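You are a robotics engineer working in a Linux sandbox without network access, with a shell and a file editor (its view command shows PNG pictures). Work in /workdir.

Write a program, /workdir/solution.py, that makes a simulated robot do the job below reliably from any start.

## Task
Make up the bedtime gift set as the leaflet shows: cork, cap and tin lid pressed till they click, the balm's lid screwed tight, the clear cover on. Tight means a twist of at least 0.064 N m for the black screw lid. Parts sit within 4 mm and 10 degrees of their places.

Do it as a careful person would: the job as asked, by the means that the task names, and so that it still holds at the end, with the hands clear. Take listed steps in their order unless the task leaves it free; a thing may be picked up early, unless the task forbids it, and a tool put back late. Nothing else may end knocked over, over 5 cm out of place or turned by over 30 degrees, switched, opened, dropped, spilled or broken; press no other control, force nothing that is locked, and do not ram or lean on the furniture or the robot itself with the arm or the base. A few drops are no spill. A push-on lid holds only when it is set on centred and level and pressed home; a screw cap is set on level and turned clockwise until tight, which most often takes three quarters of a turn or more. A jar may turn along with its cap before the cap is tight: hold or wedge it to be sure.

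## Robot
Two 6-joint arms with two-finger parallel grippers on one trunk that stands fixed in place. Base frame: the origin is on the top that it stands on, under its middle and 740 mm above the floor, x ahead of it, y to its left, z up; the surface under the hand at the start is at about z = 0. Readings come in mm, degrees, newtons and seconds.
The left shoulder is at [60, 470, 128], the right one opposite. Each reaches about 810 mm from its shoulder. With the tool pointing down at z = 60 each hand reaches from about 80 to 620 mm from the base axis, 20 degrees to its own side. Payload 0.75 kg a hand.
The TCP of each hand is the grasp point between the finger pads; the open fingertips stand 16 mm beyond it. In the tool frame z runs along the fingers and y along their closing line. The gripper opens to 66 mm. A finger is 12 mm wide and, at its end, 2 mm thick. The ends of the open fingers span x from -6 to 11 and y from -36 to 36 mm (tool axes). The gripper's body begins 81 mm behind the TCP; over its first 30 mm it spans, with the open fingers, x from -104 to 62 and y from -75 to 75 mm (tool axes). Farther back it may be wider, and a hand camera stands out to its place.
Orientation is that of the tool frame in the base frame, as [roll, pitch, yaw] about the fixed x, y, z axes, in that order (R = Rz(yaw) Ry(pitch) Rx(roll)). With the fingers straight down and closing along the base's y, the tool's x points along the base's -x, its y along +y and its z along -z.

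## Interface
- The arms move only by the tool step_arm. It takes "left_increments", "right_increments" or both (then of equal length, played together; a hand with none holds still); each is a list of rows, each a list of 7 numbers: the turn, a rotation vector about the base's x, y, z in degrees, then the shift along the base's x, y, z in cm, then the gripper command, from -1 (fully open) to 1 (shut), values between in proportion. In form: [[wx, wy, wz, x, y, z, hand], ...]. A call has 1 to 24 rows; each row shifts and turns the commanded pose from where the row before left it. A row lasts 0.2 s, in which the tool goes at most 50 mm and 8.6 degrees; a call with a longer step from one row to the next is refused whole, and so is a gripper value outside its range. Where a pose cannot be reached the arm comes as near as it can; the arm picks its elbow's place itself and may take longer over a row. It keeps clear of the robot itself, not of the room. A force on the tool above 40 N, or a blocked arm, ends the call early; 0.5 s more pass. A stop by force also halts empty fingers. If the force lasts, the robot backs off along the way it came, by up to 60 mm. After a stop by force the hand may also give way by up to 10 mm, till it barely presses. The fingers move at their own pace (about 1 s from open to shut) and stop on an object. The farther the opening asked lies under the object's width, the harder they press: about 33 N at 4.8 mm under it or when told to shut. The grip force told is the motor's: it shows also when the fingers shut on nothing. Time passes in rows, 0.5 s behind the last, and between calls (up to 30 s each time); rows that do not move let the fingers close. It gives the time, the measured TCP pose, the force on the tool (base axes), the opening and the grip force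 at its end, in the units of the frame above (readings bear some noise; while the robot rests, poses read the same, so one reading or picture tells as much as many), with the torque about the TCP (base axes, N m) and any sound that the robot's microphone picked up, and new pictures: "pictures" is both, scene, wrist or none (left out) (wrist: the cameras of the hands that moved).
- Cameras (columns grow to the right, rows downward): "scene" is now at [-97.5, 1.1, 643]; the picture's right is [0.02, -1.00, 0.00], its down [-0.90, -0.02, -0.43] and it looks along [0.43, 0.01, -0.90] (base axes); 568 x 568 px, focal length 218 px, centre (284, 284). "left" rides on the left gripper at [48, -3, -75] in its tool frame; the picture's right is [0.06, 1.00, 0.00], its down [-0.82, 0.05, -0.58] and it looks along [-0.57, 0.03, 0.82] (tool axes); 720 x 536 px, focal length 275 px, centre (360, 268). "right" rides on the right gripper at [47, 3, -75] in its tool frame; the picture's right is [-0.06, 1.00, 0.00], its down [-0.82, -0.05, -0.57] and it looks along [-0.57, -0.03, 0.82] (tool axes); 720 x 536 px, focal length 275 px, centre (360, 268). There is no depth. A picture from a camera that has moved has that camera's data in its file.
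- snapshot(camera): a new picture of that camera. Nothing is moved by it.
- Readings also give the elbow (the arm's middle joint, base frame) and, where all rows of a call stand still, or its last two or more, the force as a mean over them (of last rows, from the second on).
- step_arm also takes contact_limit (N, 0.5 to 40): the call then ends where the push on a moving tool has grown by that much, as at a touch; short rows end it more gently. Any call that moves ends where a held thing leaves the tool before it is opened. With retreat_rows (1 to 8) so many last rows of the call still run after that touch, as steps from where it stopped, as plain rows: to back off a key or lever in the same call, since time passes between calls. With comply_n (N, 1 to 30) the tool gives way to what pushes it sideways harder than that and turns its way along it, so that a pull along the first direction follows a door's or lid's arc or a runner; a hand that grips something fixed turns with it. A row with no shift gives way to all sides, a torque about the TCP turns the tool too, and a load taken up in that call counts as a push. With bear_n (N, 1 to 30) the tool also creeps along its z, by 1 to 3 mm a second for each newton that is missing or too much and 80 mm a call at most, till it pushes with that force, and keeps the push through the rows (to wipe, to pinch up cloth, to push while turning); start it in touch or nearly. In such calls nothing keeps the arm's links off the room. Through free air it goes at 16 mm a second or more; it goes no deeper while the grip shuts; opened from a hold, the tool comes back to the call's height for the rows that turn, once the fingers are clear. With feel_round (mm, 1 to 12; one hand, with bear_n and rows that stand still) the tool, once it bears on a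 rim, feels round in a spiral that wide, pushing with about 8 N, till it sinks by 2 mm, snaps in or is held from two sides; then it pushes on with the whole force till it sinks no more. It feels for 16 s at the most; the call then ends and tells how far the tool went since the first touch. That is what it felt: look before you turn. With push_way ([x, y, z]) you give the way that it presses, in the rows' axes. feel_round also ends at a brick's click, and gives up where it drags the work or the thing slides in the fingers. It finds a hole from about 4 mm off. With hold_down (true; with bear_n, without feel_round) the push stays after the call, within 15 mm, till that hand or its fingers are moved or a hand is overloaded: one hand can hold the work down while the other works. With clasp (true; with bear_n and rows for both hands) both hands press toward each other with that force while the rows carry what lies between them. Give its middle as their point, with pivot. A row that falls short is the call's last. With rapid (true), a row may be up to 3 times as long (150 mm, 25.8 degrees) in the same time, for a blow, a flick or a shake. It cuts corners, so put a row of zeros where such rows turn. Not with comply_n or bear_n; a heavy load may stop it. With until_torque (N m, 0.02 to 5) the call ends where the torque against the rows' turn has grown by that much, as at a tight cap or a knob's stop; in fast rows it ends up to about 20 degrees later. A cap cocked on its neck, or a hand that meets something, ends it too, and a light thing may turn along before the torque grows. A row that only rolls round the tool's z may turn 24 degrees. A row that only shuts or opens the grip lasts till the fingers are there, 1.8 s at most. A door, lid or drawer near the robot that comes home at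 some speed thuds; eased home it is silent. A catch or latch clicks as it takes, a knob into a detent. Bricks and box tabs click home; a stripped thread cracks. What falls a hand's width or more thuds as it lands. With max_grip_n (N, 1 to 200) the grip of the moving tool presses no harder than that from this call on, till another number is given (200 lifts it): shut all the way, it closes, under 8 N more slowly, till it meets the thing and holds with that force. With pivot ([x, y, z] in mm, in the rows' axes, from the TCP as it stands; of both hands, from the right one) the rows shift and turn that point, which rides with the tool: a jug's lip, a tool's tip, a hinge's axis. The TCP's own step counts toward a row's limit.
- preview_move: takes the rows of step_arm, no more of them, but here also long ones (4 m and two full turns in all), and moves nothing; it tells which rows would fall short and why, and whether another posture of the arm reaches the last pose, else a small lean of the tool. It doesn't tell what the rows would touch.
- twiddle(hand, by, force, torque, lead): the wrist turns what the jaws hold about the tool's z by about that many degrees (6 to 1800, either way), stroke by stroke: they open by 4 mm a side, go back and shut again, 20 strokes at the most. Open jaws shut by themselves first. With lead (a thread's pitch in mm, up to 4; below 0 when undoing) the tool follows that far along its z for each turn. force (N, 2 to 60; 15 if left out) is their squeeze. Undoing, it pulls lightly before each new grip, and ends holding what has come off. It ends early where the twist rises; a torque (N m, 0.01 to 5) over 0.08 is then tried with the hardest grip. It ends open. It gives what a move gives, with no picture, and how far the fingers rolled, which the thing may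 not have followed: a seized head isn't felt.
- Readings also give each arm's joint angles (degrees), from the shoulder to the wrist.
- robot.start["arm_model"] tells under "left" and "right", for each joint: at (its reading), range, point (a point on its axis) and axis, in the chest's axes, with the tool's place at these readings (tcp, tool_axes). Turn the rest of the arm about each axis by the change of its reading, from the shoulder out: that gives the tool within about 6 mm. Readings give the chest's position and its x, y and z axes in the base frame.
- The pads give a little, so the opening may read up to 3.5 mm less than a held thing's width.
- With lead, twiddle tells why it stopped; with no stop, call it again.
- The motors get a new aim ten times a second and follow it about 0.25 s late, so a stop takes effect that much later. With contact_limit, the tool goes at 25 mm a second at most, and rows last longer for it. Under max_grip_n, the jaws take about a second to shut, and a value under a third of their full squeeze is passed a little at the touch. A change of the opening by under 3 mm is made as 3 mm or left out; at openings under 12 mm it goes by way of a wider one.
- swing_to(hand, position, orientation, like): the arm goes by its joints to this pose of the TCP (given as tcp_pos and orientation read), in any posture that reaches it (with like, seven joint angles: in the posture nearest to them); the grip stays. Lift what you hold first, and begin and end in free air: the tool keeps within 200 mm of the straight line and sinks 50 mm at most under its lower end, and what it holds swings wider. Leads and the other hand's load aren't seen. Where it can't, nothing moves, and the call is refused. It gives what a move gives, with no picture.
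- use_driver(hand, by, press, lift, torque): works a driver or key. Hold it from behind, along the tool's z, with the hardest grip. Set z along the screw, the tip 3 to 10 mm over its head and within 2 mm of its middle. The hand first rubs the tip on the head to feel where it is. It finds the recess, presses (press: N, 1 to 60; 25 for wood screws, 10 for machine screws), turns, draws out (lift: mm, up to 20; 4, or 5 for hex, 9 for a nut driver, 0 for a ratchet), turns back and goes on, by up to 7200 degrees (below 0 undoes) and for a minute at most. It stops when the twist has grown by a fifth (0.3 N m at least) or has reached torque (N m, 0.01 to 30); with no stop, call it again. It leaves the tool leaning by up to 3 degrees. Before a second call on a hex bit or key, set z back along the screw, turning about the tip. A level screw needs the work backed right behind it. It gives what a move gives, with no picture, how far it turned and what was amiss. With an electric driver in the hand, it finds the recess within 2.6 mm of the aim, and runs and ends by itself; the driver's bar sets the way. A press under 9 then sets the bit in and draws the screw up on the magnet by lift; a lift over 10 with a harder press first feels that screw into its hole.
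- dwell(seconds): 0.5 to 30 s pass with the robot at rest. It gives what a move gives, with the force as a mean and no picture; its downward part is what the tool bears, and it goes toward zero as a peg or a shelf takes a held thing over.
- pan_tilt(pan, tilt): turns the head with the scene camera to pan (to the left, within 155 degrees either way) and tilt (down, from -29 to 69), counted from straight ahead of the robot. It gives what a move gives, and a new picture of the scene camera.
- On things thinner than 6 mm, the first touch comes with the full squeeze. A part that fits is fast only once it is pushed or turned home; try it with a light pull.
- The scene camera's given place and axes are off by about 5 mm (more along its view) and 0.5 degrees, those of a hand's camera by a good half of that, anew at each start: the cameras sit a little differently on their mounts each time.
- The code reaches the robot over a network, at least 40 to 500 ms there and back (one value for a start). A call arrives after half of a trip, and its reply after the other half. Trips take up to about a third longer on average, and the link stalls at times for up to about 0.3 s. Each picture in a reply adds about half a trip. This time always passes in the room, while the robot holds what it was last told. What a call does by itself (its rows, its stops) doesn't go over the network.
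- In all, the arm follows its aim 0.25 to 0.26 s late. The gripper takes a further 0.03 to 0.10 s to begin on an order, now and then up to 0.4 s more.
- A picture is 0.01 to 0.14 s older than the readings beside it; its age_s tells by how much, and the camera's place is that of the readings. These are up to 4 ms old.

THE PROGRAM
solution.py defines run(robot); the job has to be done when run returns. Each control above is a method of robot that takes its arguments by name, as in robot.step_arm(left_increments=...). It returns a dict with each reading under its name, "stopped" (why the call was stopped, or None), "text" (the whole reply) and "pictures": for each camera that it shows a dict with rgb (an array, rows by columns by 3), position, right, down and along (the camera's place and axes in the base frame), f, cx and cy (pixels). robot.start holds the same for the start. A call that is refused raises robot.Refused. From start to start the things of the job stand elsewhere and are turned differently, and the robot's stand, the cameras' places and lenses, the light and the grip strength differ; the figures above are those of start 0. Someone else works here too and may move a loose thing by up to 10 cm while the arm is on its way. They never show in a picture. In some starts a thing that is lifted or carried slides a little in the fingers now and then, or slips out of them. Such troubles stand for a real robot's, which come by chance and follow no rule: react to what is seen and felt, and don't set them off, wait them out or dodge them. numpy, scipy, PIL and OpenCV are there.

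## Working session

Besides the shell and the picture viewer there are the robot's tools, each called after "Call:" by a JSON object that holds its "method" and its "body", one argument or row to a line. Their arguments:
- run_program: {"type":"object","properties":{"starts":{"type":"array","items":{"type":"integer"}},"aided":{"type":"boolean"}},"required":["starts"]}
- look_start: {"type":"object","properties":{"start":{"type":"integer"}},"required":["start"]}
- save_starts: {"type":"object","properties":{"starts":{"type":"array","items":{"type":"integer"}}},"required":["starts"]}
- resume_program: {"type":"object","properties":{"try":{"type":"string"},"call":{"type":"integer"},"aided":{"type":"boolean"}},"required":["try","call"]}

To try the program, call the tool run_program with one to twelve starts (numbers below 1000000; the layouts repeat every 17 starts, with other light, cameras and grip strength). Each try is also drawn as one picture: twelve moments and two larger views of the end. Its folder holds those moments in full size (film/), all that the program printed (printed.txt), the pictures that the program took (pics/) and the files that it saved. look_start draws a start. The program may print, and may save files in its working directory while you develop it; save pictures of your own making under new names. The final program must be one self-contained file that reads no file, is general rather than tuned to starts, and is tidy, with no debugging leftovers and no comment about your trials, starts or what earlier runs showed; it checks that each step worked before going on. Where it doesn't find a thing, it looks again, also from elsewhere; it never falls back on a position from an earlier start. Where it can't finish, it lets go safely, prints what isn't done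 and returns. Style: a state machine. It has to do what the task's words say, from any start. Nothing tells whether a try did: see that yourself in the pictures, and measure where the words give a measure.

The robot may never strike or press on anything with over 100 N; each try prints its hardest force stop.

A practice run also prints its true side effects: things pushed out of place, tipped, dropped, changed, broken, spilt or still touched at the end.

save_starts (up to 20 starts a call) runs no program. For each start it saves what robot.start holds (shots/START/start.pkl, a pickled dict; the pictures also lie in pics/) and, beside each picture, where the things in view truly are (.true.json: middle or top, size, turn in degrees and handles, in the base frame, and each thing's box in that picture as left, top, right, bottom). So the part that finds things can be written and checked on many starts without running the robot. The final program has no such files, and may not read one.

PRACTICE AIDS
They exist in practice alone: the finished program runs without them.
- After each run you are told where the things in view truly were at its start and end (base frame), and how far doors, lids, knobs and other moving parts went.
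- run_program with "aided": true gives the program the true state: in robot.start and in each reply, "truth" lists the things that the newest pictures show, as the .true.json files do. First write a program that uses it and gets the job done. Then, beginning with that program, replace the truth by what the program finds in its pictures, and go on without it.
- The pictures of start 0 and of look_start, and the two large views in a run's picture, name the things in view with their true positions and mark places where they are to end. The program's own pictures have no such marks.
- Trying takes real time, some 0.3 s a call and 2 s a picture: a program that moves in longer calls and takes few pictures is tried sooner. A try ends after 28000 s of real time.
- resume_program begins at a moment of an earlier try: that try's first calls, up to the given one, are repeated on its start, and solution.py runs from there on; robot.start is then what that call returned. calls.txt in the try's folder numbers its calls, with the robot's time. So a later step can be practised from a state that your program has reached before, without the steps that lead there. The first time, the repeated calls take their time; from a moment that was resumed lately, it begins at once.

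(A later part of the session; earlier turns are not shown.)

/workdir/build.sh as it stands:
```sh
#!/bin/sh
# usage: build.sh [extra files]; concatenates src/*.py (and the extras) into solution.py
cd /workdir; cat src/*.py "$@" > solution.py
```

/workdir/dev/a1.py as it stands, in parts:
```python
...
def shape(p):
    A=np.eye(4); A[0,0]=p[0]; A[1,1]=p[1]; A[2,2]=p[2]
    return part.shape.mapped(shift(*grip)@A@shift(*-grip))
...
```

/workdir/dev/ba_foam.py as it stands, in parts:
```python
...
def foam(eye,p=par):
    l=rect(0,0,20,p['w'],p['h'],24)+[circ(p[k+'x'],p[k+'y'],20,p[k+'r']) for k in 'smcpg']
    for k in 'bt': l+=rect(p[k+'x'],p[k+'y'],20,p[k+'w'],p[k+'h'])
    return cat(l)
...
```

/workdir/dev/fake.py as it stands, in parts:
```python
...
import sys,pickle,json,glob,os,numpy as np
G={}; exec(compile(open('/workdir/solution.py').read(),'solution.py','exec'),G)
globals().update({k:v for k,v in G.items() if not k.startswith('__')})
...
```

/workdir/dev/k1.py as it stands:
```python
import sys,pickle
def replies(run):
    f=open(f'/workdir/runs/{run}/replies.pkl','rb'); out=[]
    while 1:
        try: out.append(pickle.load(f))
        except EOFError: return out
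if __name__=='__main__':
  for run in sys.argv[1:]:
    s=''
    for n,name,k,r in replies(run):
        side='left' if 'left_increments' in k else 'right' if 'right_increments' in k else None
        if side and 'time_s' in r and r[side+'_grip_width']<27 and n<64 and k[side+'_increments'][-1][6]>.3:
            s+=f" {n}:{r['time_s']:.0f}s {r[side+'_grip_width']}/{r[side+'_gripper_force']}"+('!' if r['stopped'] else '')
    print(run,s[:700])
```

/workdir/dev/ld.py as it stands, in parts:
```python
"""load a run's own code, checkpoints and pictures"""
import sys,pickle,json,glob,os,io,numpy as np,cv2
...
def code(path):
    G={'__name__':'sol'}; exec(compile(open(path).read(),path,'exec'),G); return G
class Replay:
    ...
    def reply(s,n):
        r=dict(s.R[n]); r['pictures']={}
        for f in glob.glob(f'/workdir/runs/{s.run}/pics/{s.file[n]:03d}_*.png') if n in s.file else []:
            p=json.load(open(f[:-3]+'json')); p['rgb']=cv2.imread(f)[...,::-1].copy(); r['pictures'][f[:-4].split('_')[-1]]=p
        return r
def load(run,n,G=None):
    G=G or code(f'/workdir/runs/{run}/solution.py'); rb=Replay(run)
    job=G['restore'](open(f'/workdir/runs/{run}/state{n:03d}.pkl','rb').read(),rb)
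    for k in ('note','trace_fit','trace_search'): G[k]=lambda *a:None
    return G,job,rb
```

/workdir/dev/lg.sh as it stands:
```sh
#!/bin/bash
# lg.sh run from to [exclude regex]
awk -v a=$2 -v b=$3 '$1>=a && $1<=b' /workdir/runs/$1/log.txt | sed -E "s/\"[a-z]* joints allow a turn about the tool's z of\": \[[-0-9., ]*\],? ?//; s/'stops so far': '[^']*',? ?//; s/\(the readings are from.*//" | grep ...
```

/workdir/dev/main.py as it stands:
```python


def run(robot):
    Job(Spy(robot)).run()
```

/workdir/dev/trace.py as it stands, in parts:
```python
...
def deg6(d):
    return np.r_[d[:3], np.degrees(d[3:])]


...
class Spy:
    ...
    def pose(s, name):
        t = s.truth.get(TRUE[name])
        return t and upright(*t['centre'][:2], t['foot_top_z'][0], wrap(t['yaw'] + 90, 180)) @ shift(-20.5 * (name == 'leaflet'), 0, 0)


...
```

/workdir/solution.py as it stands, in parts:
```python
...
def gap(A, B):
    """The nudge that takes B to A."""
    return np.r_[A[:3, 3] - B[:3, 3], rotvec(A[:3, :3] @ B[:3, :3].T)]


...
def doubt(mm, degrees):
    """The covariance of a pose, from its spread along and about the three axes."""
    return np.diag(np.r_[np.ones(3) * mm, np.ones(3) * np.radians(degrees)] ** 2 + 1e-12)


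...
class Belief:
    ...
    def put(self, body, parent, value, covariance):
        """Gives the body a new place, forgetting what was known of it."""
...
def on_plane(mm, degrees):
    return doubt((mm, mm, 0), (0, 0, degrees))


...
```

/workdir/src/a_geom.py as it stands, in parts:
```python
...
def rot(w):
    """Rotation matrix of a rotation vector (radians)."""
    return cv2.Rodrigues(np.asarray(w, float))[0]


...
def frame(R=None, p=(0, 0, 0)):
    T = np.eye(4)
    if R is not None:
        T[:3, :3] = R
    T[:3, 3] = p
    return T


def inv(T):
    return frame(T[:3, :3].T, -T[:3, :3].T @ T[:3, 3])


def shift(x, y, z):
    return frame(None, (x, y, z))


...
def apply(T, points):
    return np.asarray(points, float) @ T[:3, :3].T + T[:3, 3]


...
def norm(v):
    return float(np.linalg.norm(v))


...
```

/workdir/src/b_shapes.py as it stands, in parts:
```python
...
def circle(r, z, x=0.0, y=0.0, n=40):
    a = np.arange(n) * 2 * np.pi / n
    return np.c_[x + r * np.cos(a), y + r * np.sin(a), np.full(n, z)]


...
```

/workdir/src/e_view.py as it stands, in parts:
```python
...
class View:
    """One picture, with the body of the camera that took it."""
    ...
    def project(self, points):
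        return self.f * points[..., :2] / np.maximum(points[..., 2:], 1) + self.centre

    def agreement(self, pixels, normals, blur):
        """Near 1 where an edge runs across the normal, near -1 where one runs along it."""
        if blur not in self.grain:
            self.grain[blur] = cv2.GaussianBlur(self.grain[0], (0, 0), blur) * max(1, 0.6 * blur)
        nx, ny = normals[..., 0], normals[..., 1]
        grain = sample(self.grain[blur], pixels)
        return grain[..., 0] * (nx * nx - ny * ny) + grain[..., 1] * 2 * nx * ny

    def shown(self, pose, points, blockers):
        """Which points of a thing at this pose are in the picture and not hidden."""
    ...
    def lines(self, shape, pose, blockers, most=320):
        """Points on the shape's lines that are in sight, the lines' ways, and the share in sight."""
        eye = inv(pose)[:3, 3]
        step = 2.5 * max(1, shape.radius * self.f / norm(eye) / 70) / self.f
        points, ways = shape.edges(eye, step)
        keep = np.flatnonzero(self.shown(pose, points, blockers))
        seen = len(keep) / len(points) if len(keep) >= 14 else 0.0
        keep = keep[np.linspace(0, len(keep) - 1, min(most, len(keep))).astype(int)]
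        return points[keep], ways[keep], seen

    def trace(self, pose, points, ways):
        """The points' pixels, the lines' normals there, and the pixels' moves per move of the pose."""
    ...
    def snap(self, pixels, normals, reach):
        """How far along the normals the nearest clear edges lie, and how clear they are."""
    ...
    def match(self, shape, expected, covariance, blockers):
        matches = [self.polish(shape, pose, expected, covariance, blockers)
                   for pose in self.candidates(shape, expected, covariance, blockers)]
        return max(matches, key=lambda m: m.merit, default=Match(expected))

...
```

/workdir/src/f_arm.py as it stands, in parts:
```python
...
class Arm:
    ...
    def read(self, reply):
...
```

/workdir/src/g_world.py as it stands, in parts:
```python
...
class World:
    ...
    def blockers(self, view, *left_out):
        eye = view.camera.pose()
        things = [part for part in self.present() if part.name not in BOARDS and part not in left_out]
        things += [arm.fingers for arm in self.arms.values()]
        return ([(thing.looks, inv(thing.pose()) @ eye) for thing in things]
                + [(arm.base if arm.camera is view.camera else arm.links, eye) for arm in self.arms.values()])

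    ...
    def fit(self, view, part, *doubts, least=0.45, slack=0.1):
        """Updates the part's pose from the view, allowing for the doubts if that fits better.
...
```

View /tmp/a1.png

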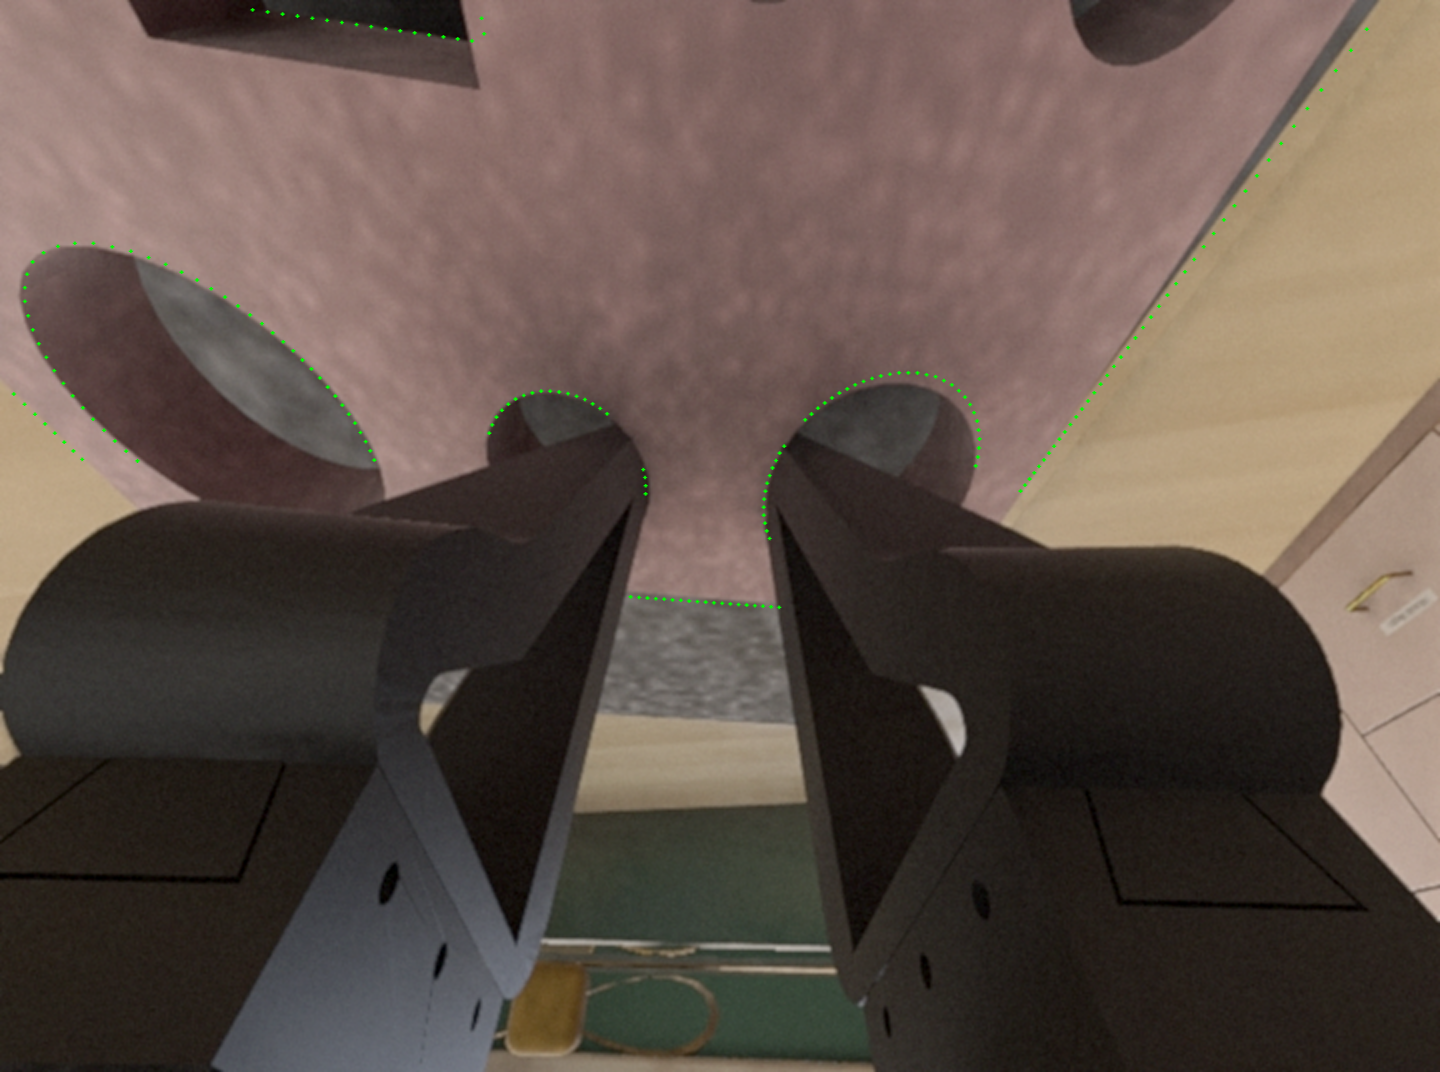

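```bash
cd /workdir/dev; cat > a2.py <<'EOF'
from ld import *
from scipy.optimize import least_squares, minimize
import sys
run,n=sys.argv[1],int(sys.argv[2]); free=sys.argv[3] if len(sys.argv)>3 else 'xyz'
G,job,rb=load(run,n); globals().update({k:v for k,v in G.items() if not k.startswith('__') and k!='run'})
w=job.world; arm=job.arm; part=job.part
view=View(rb.reply(n)['pictures'][arm.side],arm.camera)
pose0=inv(arm.camera.value)@inv(job.plan.hold); bl=w.blockers(view,part)
grip=np.array(job.fit.point)
segs=part.shape.marks; segs=segs[segs[:,0,2]>10]
P0=np.vstack([np.linspace(a,b,max(2,int(norm(b-a)/1.5)),endpoint=False) for a,b in segs]); W0=np.vstack([[(b-a)/norm(b-a)]*max(2,int(norm(b-a)/1.5)) for a,b in segs])
def geo(p):
    S=np.array([1+p[6]*('x' in free),p[7],1+p[8]*('z' in free)])
    T=pose0@shift(*grip)@frame(rot(np.radians(p[3:6])),p[:3])
    return T,(P0-grip)*S,W0*S
sig=np.array([2,1.5,2,2,3,3,.05,.03,.05]); c=np.array([0,0,0,0,0,0,0,.73,0.])
def score(p,blur,keep):
    T,P,Wy=geo(p); px,nm,_=view.trace(T,P[keep],Wy[keep]); return view.agreement(px,nm,blur).mean()
T,P,_=geo(c); keep=view.shown(T,P,bl)
rng=np.random.default_rng(0); best=[c]
for blur,wd in ((8,1),(8,.5),(4,.3),(4,.2),(2,.12),(2,.06),(1,.04)):
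    tr=[best[rng.integers(len(best))]+rng.normal(size=9)*sig*wd for _ in range(1500)]+best
    sc=[score(t,blur,keep) for t in tr]; o=np.argsort(sc)[::-1][:8]; best=[tr[i] for i in o]
    T,P,_=geo(best[0]); keep=view.shown(T,P,bl)
p=best[0]
for reach in (5,4,3,2,2,1.5):
    T,P,Wy=geo(p); keep=view.shown(T,P,bl); px,nm,_=view.trace(T,P[keep],Wy[keep]); off,cl=view.snap(px,nm,reach); tgt=px+nm*off[:,None]
    def r(q):
        T,P,_=geo(q); return np.r_[((view.project(apply(T,P[keep]))-tgt)*nm).sum(1)*np.sqrt(cl),.05*(q-c)/sig]
    p=least_squares(r,p,loss='cauchy',f_scale=.3*reach).x
print(p, 'width',arm.width, 'med',np.median(np.abs(r(p)[:-9])),'inl',np.mean(np.abs(r(p)[:-9])<.5), 'clar',cl.mean())
im=cv2.resize((255*(view.rgb/255.)**.75).astype(np.uint8)[...,::-1],None,fx=2,fy=2,interpolation=cv2.INTER_CUBIC)
T,P,_=geo(p)
for u in view.project(apply(T,P[view.shown(T,P,bl)]))*2+.5: cv2.circle(im,tuple(np.int32(u*16)),20,(0,255,0),-1,cv2.LINE_AA,4)
cv2.imwrite('/tmp/a1.png',im[:700])
EOF
python3 a2.py 013_start3 16; python3 a2.py 013_start8 16;python3 a2.py 013_start0 16 y;  python3 a2.py 013_start0 16
```

```text
[-0.55  0.05 -0.16 -0.09 -2.04 -0.79 -0.02  0.75 -0.  ] width 18.5 med 0.18691225975818188 inl 0.7554744525547445 clar 0.56945306
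[ 3.16 -0.85 -2.53  0.26 -0.89 -0.87  0.    0.76  0.  ] width 18.8 med 0.22526601088666917 inl 0.7735042735042735 clar 0.74898183
[ 0.73 -0.95 -0.04  0.25 -0.91 -0.87 -0.04  0.74 -0.  ] width 18.8 med 0.2321967140149235 inl 0.7773109243697479 clar 0.7465464Traceback (most recent call last):
  File "/workdir/dev/a2.py", line 5, in <module>
    G,job,rb=load(run,n); globals().update({k:v for k,v in G.items() if not k.startswith('__') and k!='run'})
             ~~~~^^^^^^^
  File "/workdir/dev/ld.py", line 21, in load
    job=G['restore'](open(f'/workdir/runs/{run}/state{n:03d}.pkl','rb').read(),rb)
                     ~~~~^^^^^^^^^^^^^^^^^^^^^^^^^^^^^^^^^^^^^^^^^^^^^^
FileNotFoundError: [Errno 2] No such file or directory: '/workdir/runs/013_start8/state016.pkl'
```

View /tmp/a1.png

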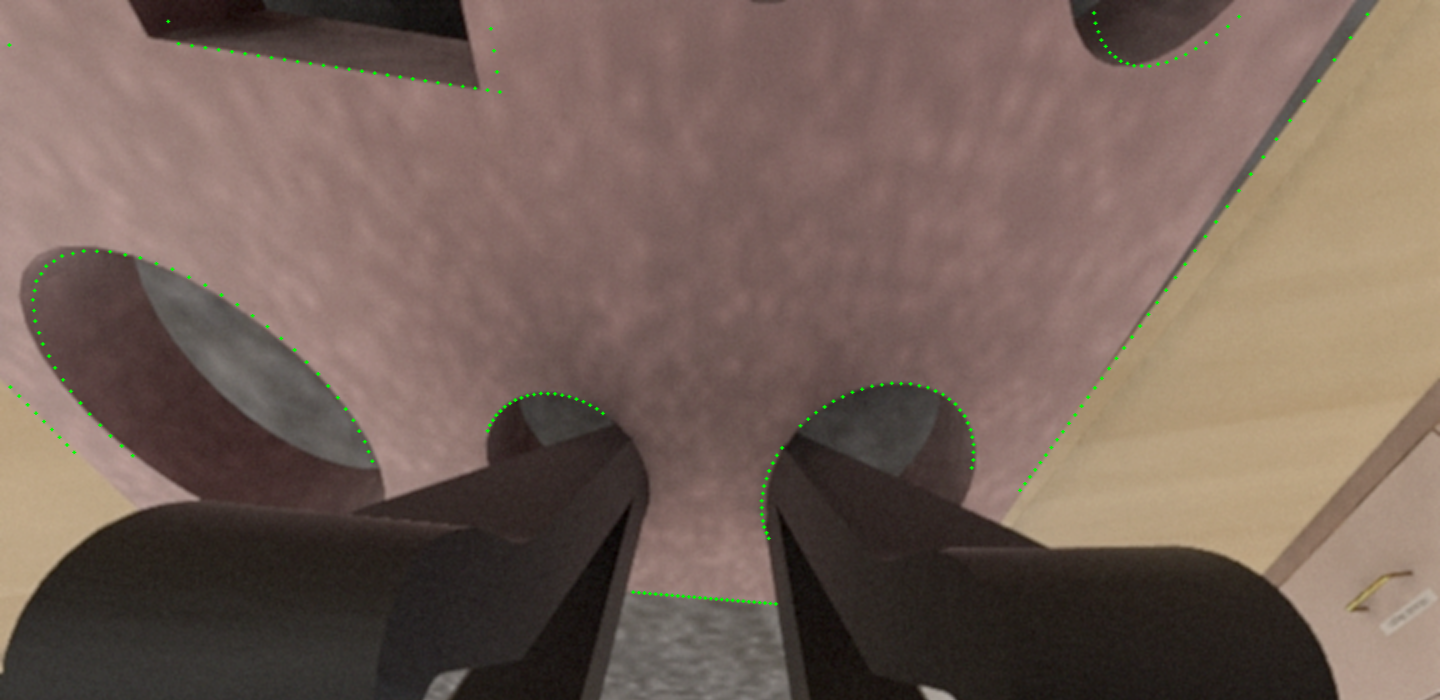

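```bash
cd /workdir/dev; python3 - <<'EOF'
s=open('a2.py').read()
s=s.replace("""    S=np.array([1+p[6]*('x' in free),p[7],1+p[8]*('z' in free)])
""","""    R=rot((0,0,np.radians(p[8]))); S=R@np.diag([1+p[6]*('x' in free),p[7],1])@R.T
""").replace("(P0-grip)*S,W0*S","(P0-grip)@S,W0@S").replace(".05,.03,.05]",".05,.03,6]")
open('a2.py','w').write(s)
EOF
python3 a2.py 013_start3 16;python3 a2.py 013_start0 16 y;  python3 a2.py 013_start0 16
```

```text
[-0.04  0.65 -0.04 -0.61 -0.68 -0.56 -0.02  0.74  8.92] width 18.5 med 0.25270569912115326 inl 0.7898550724637681 clar 0.9353123
[ 3.15 -0.18 -2.56  0.21 -0.94  0.5   0.    0.77  5.17] width 18.8 med 0.21186702291510168 inl 0.8414096916299559 clar 0.91139656
[ 0.65 -0.29 -0.01  0.19 -0.92  0.51 -0.04  0.74  5.2 ] width 18.8 med 0.21976647520882636 inl 0.825 clar 0.9077341
```

View /tmp/a1.png

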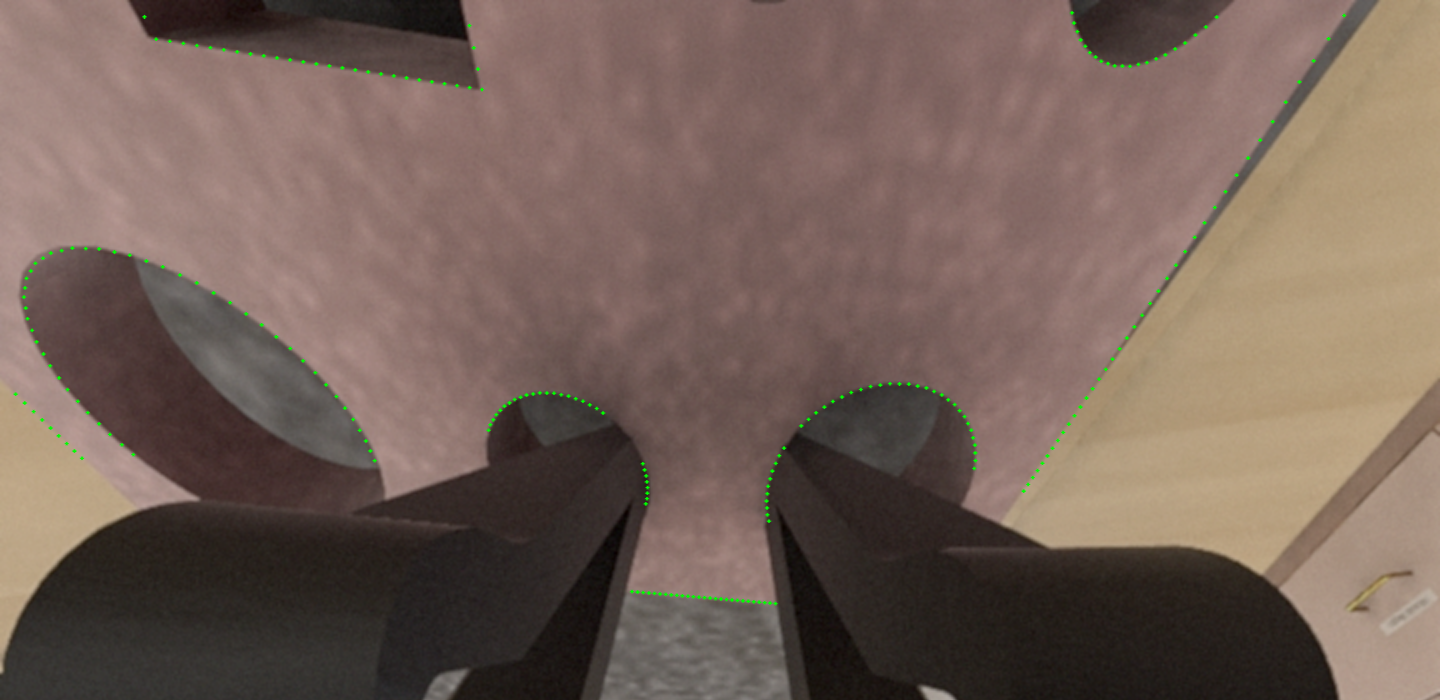

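```bash
cd /workdir
for s in 1 2 5 8; do echo == $s; W=130 dev/lg.sh 013_start$s 0 100 'search|CHECK|map| fit |squash|hover|grip err|STATE (g|c|i|a|r)' | head -16; done
```

```text
== 1
 0 0 STATE survey None
 12 54 plan left foam cost 3.22 yaw -2.51 -14.51 lean 6.97 spin 0.00 stretch 0.80
 16 65 closed 21.10 of 26 force 15.70
 17 67 in hand vs plan [0.7 -0.08 0.46 -0.12 0.56 0.44] width 19.10
 19 74 !! step_arm {'stopped': 'stopped in row 5 (left hand): the held thing left the tool; the commanded pose is now the measured
 19 74 TROUBLE insert the left arm stopped: stopped in row 5 (left hand): the held thing left the tool; the commanded pose is now 
 43 210 TROUBLE approach the foam is not to be seen
 66 352 TROUBLE approach the foam is not to be seen
 89 496 TROUBLE approach the foam is not to be seen
== 2
 0 0 STATE survey None
 11 56 plan left foam cost 4.70 yaw 3.20 -2.18 lean 14.03 spin 0.00 stretch 0.92
 16 69 closed 21.30 of 26 force 13.40
 17 71 in hand vs plan [-0.53 -0.15 0.83 -0.27 1.15 -0.34] width 19.20
 18 76 TROUBLE carry the foam has slipped out
 24 103 plan right foam cost 2.70 yaw -1.86 -2.20 lean 0.05 spin 0.00 stretch 0.87
 46 262 TROUBLE approach the foam is not to be seen
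 67 382 TROUBLE approach the box is not to be seen
 88 508 TROUBLE approach the box is not to be seen
== 5
 0 0 STATE survey None
 11 52 plan left foam cost 3.97 yaw -10.32 21.25 lean 7.01 spin 0.00 stretch 0.92
 20 70 closed 20.00 of 26 force 14.60
 21 72 TROUBLE grasp the foam has slipped out
 24 78 plan left foam cost 6.36 yaw 170.25 -158.45 lean 7.01 spin 0.00 stretch 0.93
 28 99 closed 20.50 of 26 force 17.30
 29 100 in hand vs plan [1.79 -0.74 2.12 0.25 1.64 0.15] width 18.80
 30 106 !! step_arm {'stopped': 'stopped in row 18 (left hand): the held thing left the tool; the commanded pose is now the measur
 30 106 TROUBLE carry the left arm stopped: stopped in row 18 (left hand): the held thing left the tool; the commanded pose is now
 55 259 TROUBLE approach the foam is not to be seen
 76 391 TROUBLE approach the box is not to be seen
 97 516 TROUBLE approach the box is not to be seen
== 8
 0 0 STATE survey None
 11 66 plan left foam cost 3.75 yaw -8.32 20.04 lean 7.01 spin 0.00 stretch 0.89
 16 81 closed 22.30 of 26 force 17.40
 17 83 in hand vs plan [0.52 -0.96 0.11 -0.29 -0.02 0.84] width 19.70
 32 125 sunk 6.32 [-0.62 -0.42 29.13 0.15 0.08 -0.04] [3.2, -7.7, 4.1]
 33 127 sunk 6 [-0.46 0.11 28.36 0.19 -0.01 -0.15] [3.0, -6.7, 3.4]
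 34 129 sunk 9 [-0.24 0.44 28.65 0.36 0.04 0.17] [-0.5, -0.9, 3.0]
 35 129 seen [-2.43 0.01 27.78 -0.35 1.8 0.09] entry 28.00 ([249.0, -62.0, 29.0], -70.0, 2, [14.0, 44.0])
 39 140 TROUBLE insert the foam has slipped out
 43 151 plan right foam cost 2.38 yaw 20.78 20.83 lean 0.02 spin 0.00 stretch 0.83
 44 159 plan right foam cost 9.73 yaw 20.76 20.87 lean 21.00 spin 0.00 stretch 0.92
 49 173 closed 29.60 of 26 force 32.90
 50 175 in hand vs plan [0.65 0. 0.87 0. 0.39 -0.] width 28.40
 58 200 sunk 7.43 [0.97 0.59 30.69 -0.61 0.47 0.11] [-6.2, -14.1, 1.7]
 59 202 sunk 6 [1.14 0.8 29.91 -0.74 0.54 0.22] [-0.6, -2.3, 1.9]
 60 205 sunk 9 [1. 0.48 29.13 -0.86 0.6 -0.06] [0.9, 0.9, 10.0]
```

```bash
cd /workdir/dev; python3 - <<'EOF'
from ld import *
fs=[]
for run,ns in (('013_start1',range(20,25)),('013_start2',range(19,27)),('013_start5',range(31,37))):
    rb=Replay(run); k=0
    for n in ns:
        if n in rb.file and k<2:
            f=glob.glob(f'/workdir/runs/{run}/pics/{rb.file[n]:03d}_*.png')[0]
            t=[(t['centre'],t['yaw'],t['tilt']) for t in rb.R[n].get('truth',[]) if 'foam' in t['name'] or 'box base' in t['name']]
            print(run,n,f[-13:],t)
            if len(t)==2: fs.append(f); k+=1
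open('/tmp/fs','w').write(' '.join(fs))
EOF
sed -n 1,16p mont.py; python3 mont.py /tmp/m.png 3 0,0,720,300 0.7 0.75 $(cat /tmp/fs)
```

```text
013_start1 22 /030_left.png [([303.0, 38.0, 17.0], -108.0, 0), ([307.0, 37.0, 30.0], -108.0, 13)]
013_start1 24 /033_left.png [([303.0, 38.0, 17.0], -108.0, 0), ([307.0, 37.0, 30.0], -108.0, 13)]
013_start2 22 031_right.png [([291.0, -63.0, 17.0], -96.0, 0), ([289.0, -62.0, 30.0], -95.0, 13)]
013_start2 23 032_right.png [([291.0, -63.0, 17.0], -96.0, 0), ([289.0, -62.0, 30.0], -95.0, 13)]
013_start5 35 048_right.png [([284.0, -62.0, 17.0], -71.0, 0), ([286.0, -61.0, 30.0], -71.0, 13)]
013_start5 36 049_right.png [([284.0, -62.0, 17.0], -71.0, 0), ([286.0, -61.0, 30.0], -71.0, 13)]
import sys,numpy as np
from PIL import Image,ImageDraw
# usage: mont.py out cols crop(l,t,r,b|-) scale gamma files...
out,cols,crop,sc,gam=sys.argv[1:6]; cols=int(cols); sc=float(sc); gam=float(gam)
ims=[]
for f in sys.argv[6:]:
    im=Image.open(f).convert('RGB')
    if crop!='-': im=im.crop(tuple(map(int,crop.split(','))))
    im=im.resize((int(im.width*sc),int(im.height*sc)),Image.LANCZOS)
    if gam!=1: im=Image.fromarray((255*(np.array(im)/255.)**gam).astype(np.uint8))
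    ImageDraw.Draw(im).text((3,3),f.split('/')[-1],fill=(0,255,255))
    ims.append(im)
w=max(i.width for i in ims);h=max(i.height for i in ims)
W=Image.new('RGB',(w*cols,h*((len(ims)+cols-1)//cols)))
for i,im in enumerate(ims): W.paste(im,((i%cols)*w,(i//cols)*h))
W.save(out)
```

View /tmp/m.png

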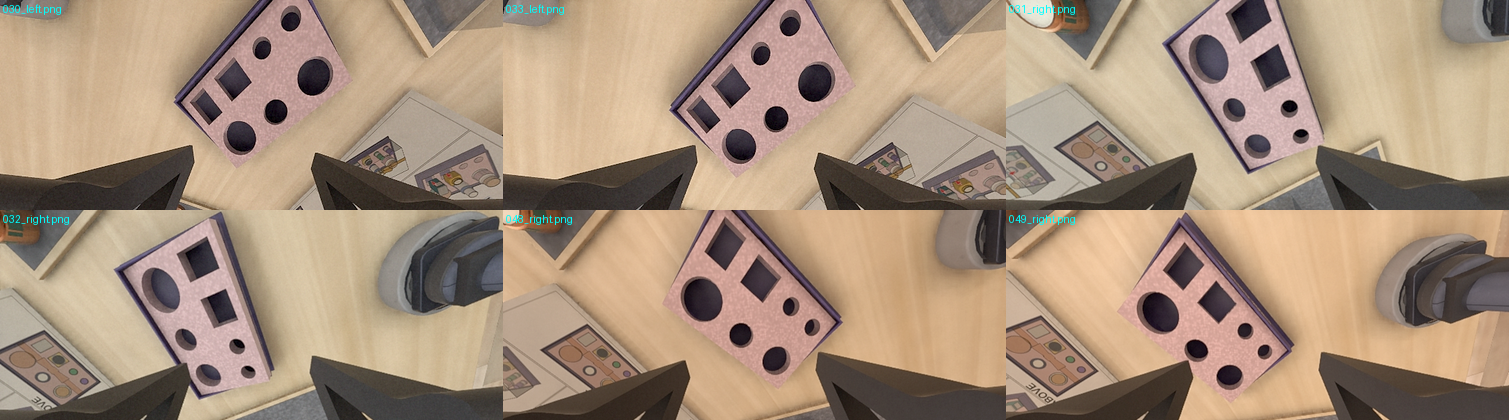

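```bash
cd /workdir; python3 - <<'EOF'
import re
s=open('src/e_view.py').read()
s=s.replace("step = 2.5 * max(1, shape.radius * self.f / norm(eye) / 70) / self.f","step = np.clip(shape.radius * self.f / norm(eye) / 28, 2.5, 6) / self.f")
open('src/e_view.py','w').write(s)
EOF
./build.sh dev/trace.py dev/main.py; cd dev; cat > a3.py <<'EOF'
from ld import *
import time
for run,st,ns in (('013_start1',17,(22,24)),('013_start2',17,(22,23)),('013_start5',11,(35,36))):
  for n in ns:
    G,job,rb=load(run,st,code('/workdir/solution.py')); globals().update({k:v for k,v in G.items() if not k.startswith('__') and k!='run'})
    w=job.world; r=rb.reply(n); side=list(r['pictures'])[0]
    for a in w.arms.values(): a.read(r); a.load=None
    arm=w.arms[side]; view=arm.view(); foam,box=w.parts['foam'],w.parts['box']; foam.looks=foam.shape
    w.belief.put(foam,box,shift(0,0,6),doubt((.6,.6,.8),(1,1,1.5)))
    mb=w.match(view,box,on_plane(3,1.5)); out=f'{run} {n} box s{mb.support:.2f} |'
    for d in (doubt((2,2,8),(5,5,3)),doubt((4,4,10),(7,9,3))):
        t=time.time(); m=w.match(view,foam,d); out+=f" s{m.support:.2f} m{m.merit:.2f} {deg6(gap(view.camera.pose()@m.pose,box.pose()@shift(0,0,6))).round(0)} {time.time()-t:.2f}s"
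    print(out)
EOF
python3 a3.py
```

```text
013_start1 22 box s0.49 | s0.88 m0.83 [  5.  -2.  15.  -4. -12.   0.] 0.05s s0.88 m0.86 [  5.  -2.  15.  -4. -12.   0.] 0.05sTraceback (most recent call last):
  File "/workdir/dev/a3.py", line 7, in <module>
    for a in w.arms.values(): a.read(r); a.load=None
                              ~~~~~~^^^
  File "/workdir/solution.py", line 772, in read
    turned = Rotation.from_euler("xyz", reply[self.side + "_orientation"], degrees=True)
                                        ~~~~~^^^^^^^^^^^^^^^^^^^^^^^^^^^^
KeyError: 'left_orientation'
```

```bash
cd /workdir/dev; sed -i "s/r=rb.reply(n); side/r=rb.reply(n); r={**rb.R[max(k for k in rb.R if k<=n and 'time_s' in rb.R[k])],**r}; side/" a3.py; python3 a3.py
```

```text
013_start1 22 box s0.49 | s0.88 m0.83 [  5.  -2.  15.  -4. -12.   0.] 0.05s s0.88 m0.86 [  5.  -2.  15.  -4. -12.   0.] 0.06s
013_start1 24 box s0.47 | s0.88 m0.81 [  5.  -2.  17.  -4. -12.   0.] 0.05s s0.88 m0.85 [  5.  -2.  17.  -4. -12.   0.] 0.05s
013_start2 22 box s0.44 | s0.90 m0.85 [-4.  0. 15.  1. 12.  0.] 0.05s s0.90 m0.88 [-4.  0. 16.  1. 13.  0.] 0.06s
013_start2 23 box s0.45 | s0.95 m0.90 [-4.  0. 15.  1. 13.  0.] 0.06s s0.95 m0.93 [-4.  0. 15.  1. 13.  0.] 0.05s
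013_start5 35 box s0.40 | s0.91 m0.85 [  4.   1.  16.   4. -12.   0.] 0.06s s0.91 m0.88 [  4.   1.  16.   4. -12.   0.] 0.06s
013_start5 36 box s0.47 | s0.87 m0.82 [  4.   2.  15.   4. -12.   0.] 0.07s s0.88 m0.85 [  4.   2.  15.   4. -12.   0.] 0.07s
```

```bash
cd /workdir; for s in 0 1 2 13; do grep -E "closed|snap|width" runs/009_start$s/log.txt | cut -c1-140 | head -14; echo; done | head -64
```

```text
 11    24 closed 18.60 of 26 force 9.50 hand moved [-2.6  -0.18 -0.02  0.17 -0.19 -0.31]
 12    26 in hand vs plan [ 0.55 -1.63 -0.53 -2.28  2.35 -2.59] width 17.10 ([249.0, 386.0, 62.0], -110.0, 2, [49.0, 75.0])
 33    71 closed 40.90 of 42 force 18.80 hand moved [-0.02  0.29 -0.5   0.01  0.2  -0.19]
 34    74 in hand vs plan [ 0.8  -0.18  1.6   0.08  0.18  0.4 ] width 40.90 ([412.0, -456.0, 81.0], -99.0, 1, [48.0, 113.0])
 54   116 closed 31.00 of 32 force 18.80 hand moved [ 1.05 -0.77  0.04 -0.19  0.02 -0.2 ]
 55   118 in hand vs plan [ 0.27 -0.44  3.34 -0.73  0.75  0.29] width 31.00 ([425.0, -373.0, 92.0], -100.0, 1, [47.0, 137.0])
 73   158 closed 48.70 of 50 force 18.20 hand moved [-0.17  0.61 -0.42 -0.1  -0.1   0.  ]
 74   160 in hand vs plan [-0.62  0.04  2.07  0.71  0.04 -0.33] width 48.70 ([434.0, -294.0, 71.0], -100.0, 1, [46.0, 95.0])
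 94   198 closed 50.80 of 52 force 33.20 hand moved [-0.97  2.42 -0.31 -0.29 -0.09 -0.29]
 95   200 in hand vs plan [-1.11  0.25  1.37  0.27 -0.21  1.15] width 50.80 ([308.0, -264.0, 52.0], 81.0, 1, [45.0, 58.0])
104   222 !! step_arm {"right joints allow a turn about the tool's z of": [200.0, -140.0], 'heard': 'snap'}
107   227 time_s: 227.1 | left_tcp_pos: [338.0, 403.5, 265.0] | left_orientation: [179.5, -2.4, 163.2] | left_force: [-0.4, -0.3, -0.3] | le
118   250 closed 23.50 of 25 force 33.30 hand moved [-0.73  0.19 -0.52 -0.1  -0.19  0.  ]
119   252 in hand vs plan [ 1.12  1.   -0.5   2.34 -2.54 -0.43] width 23.50 ([236.0, -314.0, 61.0], 81.0, 1, [48.0, 74.0])

 12    23 closed 18.70 of 26 force 9.20 hand moved [-2.93 -0.23 -0.47  0.14 -0.42 -0.38]
 13    25 in hand vs plan [-0.    0.48  0.44 -1.25 -0.04 -0.09] width 17.20 ([245.0, 338.0, 61.0], -95.0, 2, [46.0, 75.0])
 34    66 closed 41.00 of 42 force 17.00 hand moved [-0.31 -1.17 -0.42  0.4  -0.02 -0.  ]
 35    68 in hand vs plan [ 1.95 -0.26  3.23 -0.27  0.06  0.23] width 41.00 ([437.0, -423.0, 81.0], -83.0, 1, [48.0, 113.0])
 49   100 closed 30.80 of 32 force 19.80 hand moved [ 0.3   1.36  1.06 -0.02 -0.   -0.1 ]
 50   102 in hand vs plan [ 0.33 -0.12  0.7  -0.54  0.75 -1.45] width 30.80 ([427.0, -338.0, 94.0], -84.0, 1, [49.0, 139.0])
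 68   137 closed 48.80 of 50 force 18.90 hand moved [ 0.14  0.02 -0.1  -0.   -0.    0.1 ]
 69   139 in hand vs plan [ 0.54 -0.06  4.11  0.09  0.23 -0.04] width 48.80 ([411.0, -258.0, 72.0], -83.0, 1, [48.0, 96.0])
 86   170 closed 50.70 of 52 force 32.60 hand moved [-0.02  1.92 -0.49 -0.4  -0.09  0.3 ]
 87   172 in hand vs plan [ 0.29  0.31  1.6  -0.1   0.16 -0.07] width 50.70 ([282.0, -266.0, 53.0], 97.0, 1, [47.0, 60.0])
 98   191 !! step_arm {"right joints allow a turn about the tool's z of": [170.0, -170.0], 'heard': 'snap'}
111   213 closed 23.80 of 25 force 32.20 hand moved [-1.24 -0.06 -0.52 -0.03 -0.1  -0.1 ]
112   215 in hand vs plan [-1.41  0.16  0.45 -0.02  0.11 -0.23] width 23.80 ([226.0, -337.0, 62.0], 97.0, 1, [49.0, 75.0])
127   240 time_s: 240.3 | left_tcp_pos: [332.0, 389.1, 275.5] | left_orientation: [-175.6, 2.9, 166.4] | left_force: [0.6, 0.3, -0.2] | left

 13    27 closed 17.30 of 26 force 9.80 hand moved [-1.2  -1.32 -0.75  0.23  0.    0.1 ]

 12    22 closed 19.90 of 26 force 9.90 hand moved [-1.32 -0.03 -0.32  0.17  0.09 -0.11]
 13    24 in hand vs plan [-0.64  0.7   1.83 -1.63  1.07 -0.63] width 18.20 ([250.0, 343.0, 60.0], -89.0, 2, [45.0, 74.0])
 34    59 closed 40.90 of 42 force 19.40 hand moved [-0.16 -1.52 -0.49  0.11  0.1   0.44]
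 35    61 in hand vs plan [ 0.81 -0.01  0.43  0.03  0.09  0.27] width 40.90 ([442.0, -461.0, 78.0], -92.0, 1, [46.0, 110.0])
 52    95 closed 31.10 of 32 force 18.60 hand moved [ 0.11 -0.43 -0.12  0.04  0.01  0.19]
 53    97 in hand vs plan [ 0.75  0.1   1.7  -0.06  1.33 -0.45] width 31.10 ([444.0, -375.0, 92.0], -91.0, 1, [47.0, 137.0])
 70   128 closed 48.60 of 50 force 18.50 hand moved [-1.48 -0.33 -0.22 -0.01 -0.09  0.1 ]
 71   130 in hand vs plan [-0.19  0.03 -0.56 -0.14  0.07  0.29] width 48.60 ([441.0, -293.0, 69.0], -92.0, 0, [45.0, 93.0])
 88   160 closed 50.80 of 52 force 33.00 hand moved [-2.03  0.93 -0.31  0.11 -0.28  0.2 ]
 89   161 in hand vs plan [ 0.36  0.46  1.6   0.   -0.07 -0.38] width 50.80 ([315.0, -283.0, 53.0], 89.0, 1, [47.0, 60.0])
111   198 closed 23.40 of 25 force 33.10 hand moved [ 0.58 -0.42  0.2   0.29  0.1  -0.  ]
112   200 in hand vs plan [ 1.51  0.43  0.88  0.21  0.14 -0.27] width 23.40 ([245.0, -333.0, 67.0], 90.0, 1, [54.0, 80.0])
139   244 closed 0.00 of 36 force 24.70 hand moved [ 0.09 -0.27  0.6   0.01 -0.01  0.18]
```

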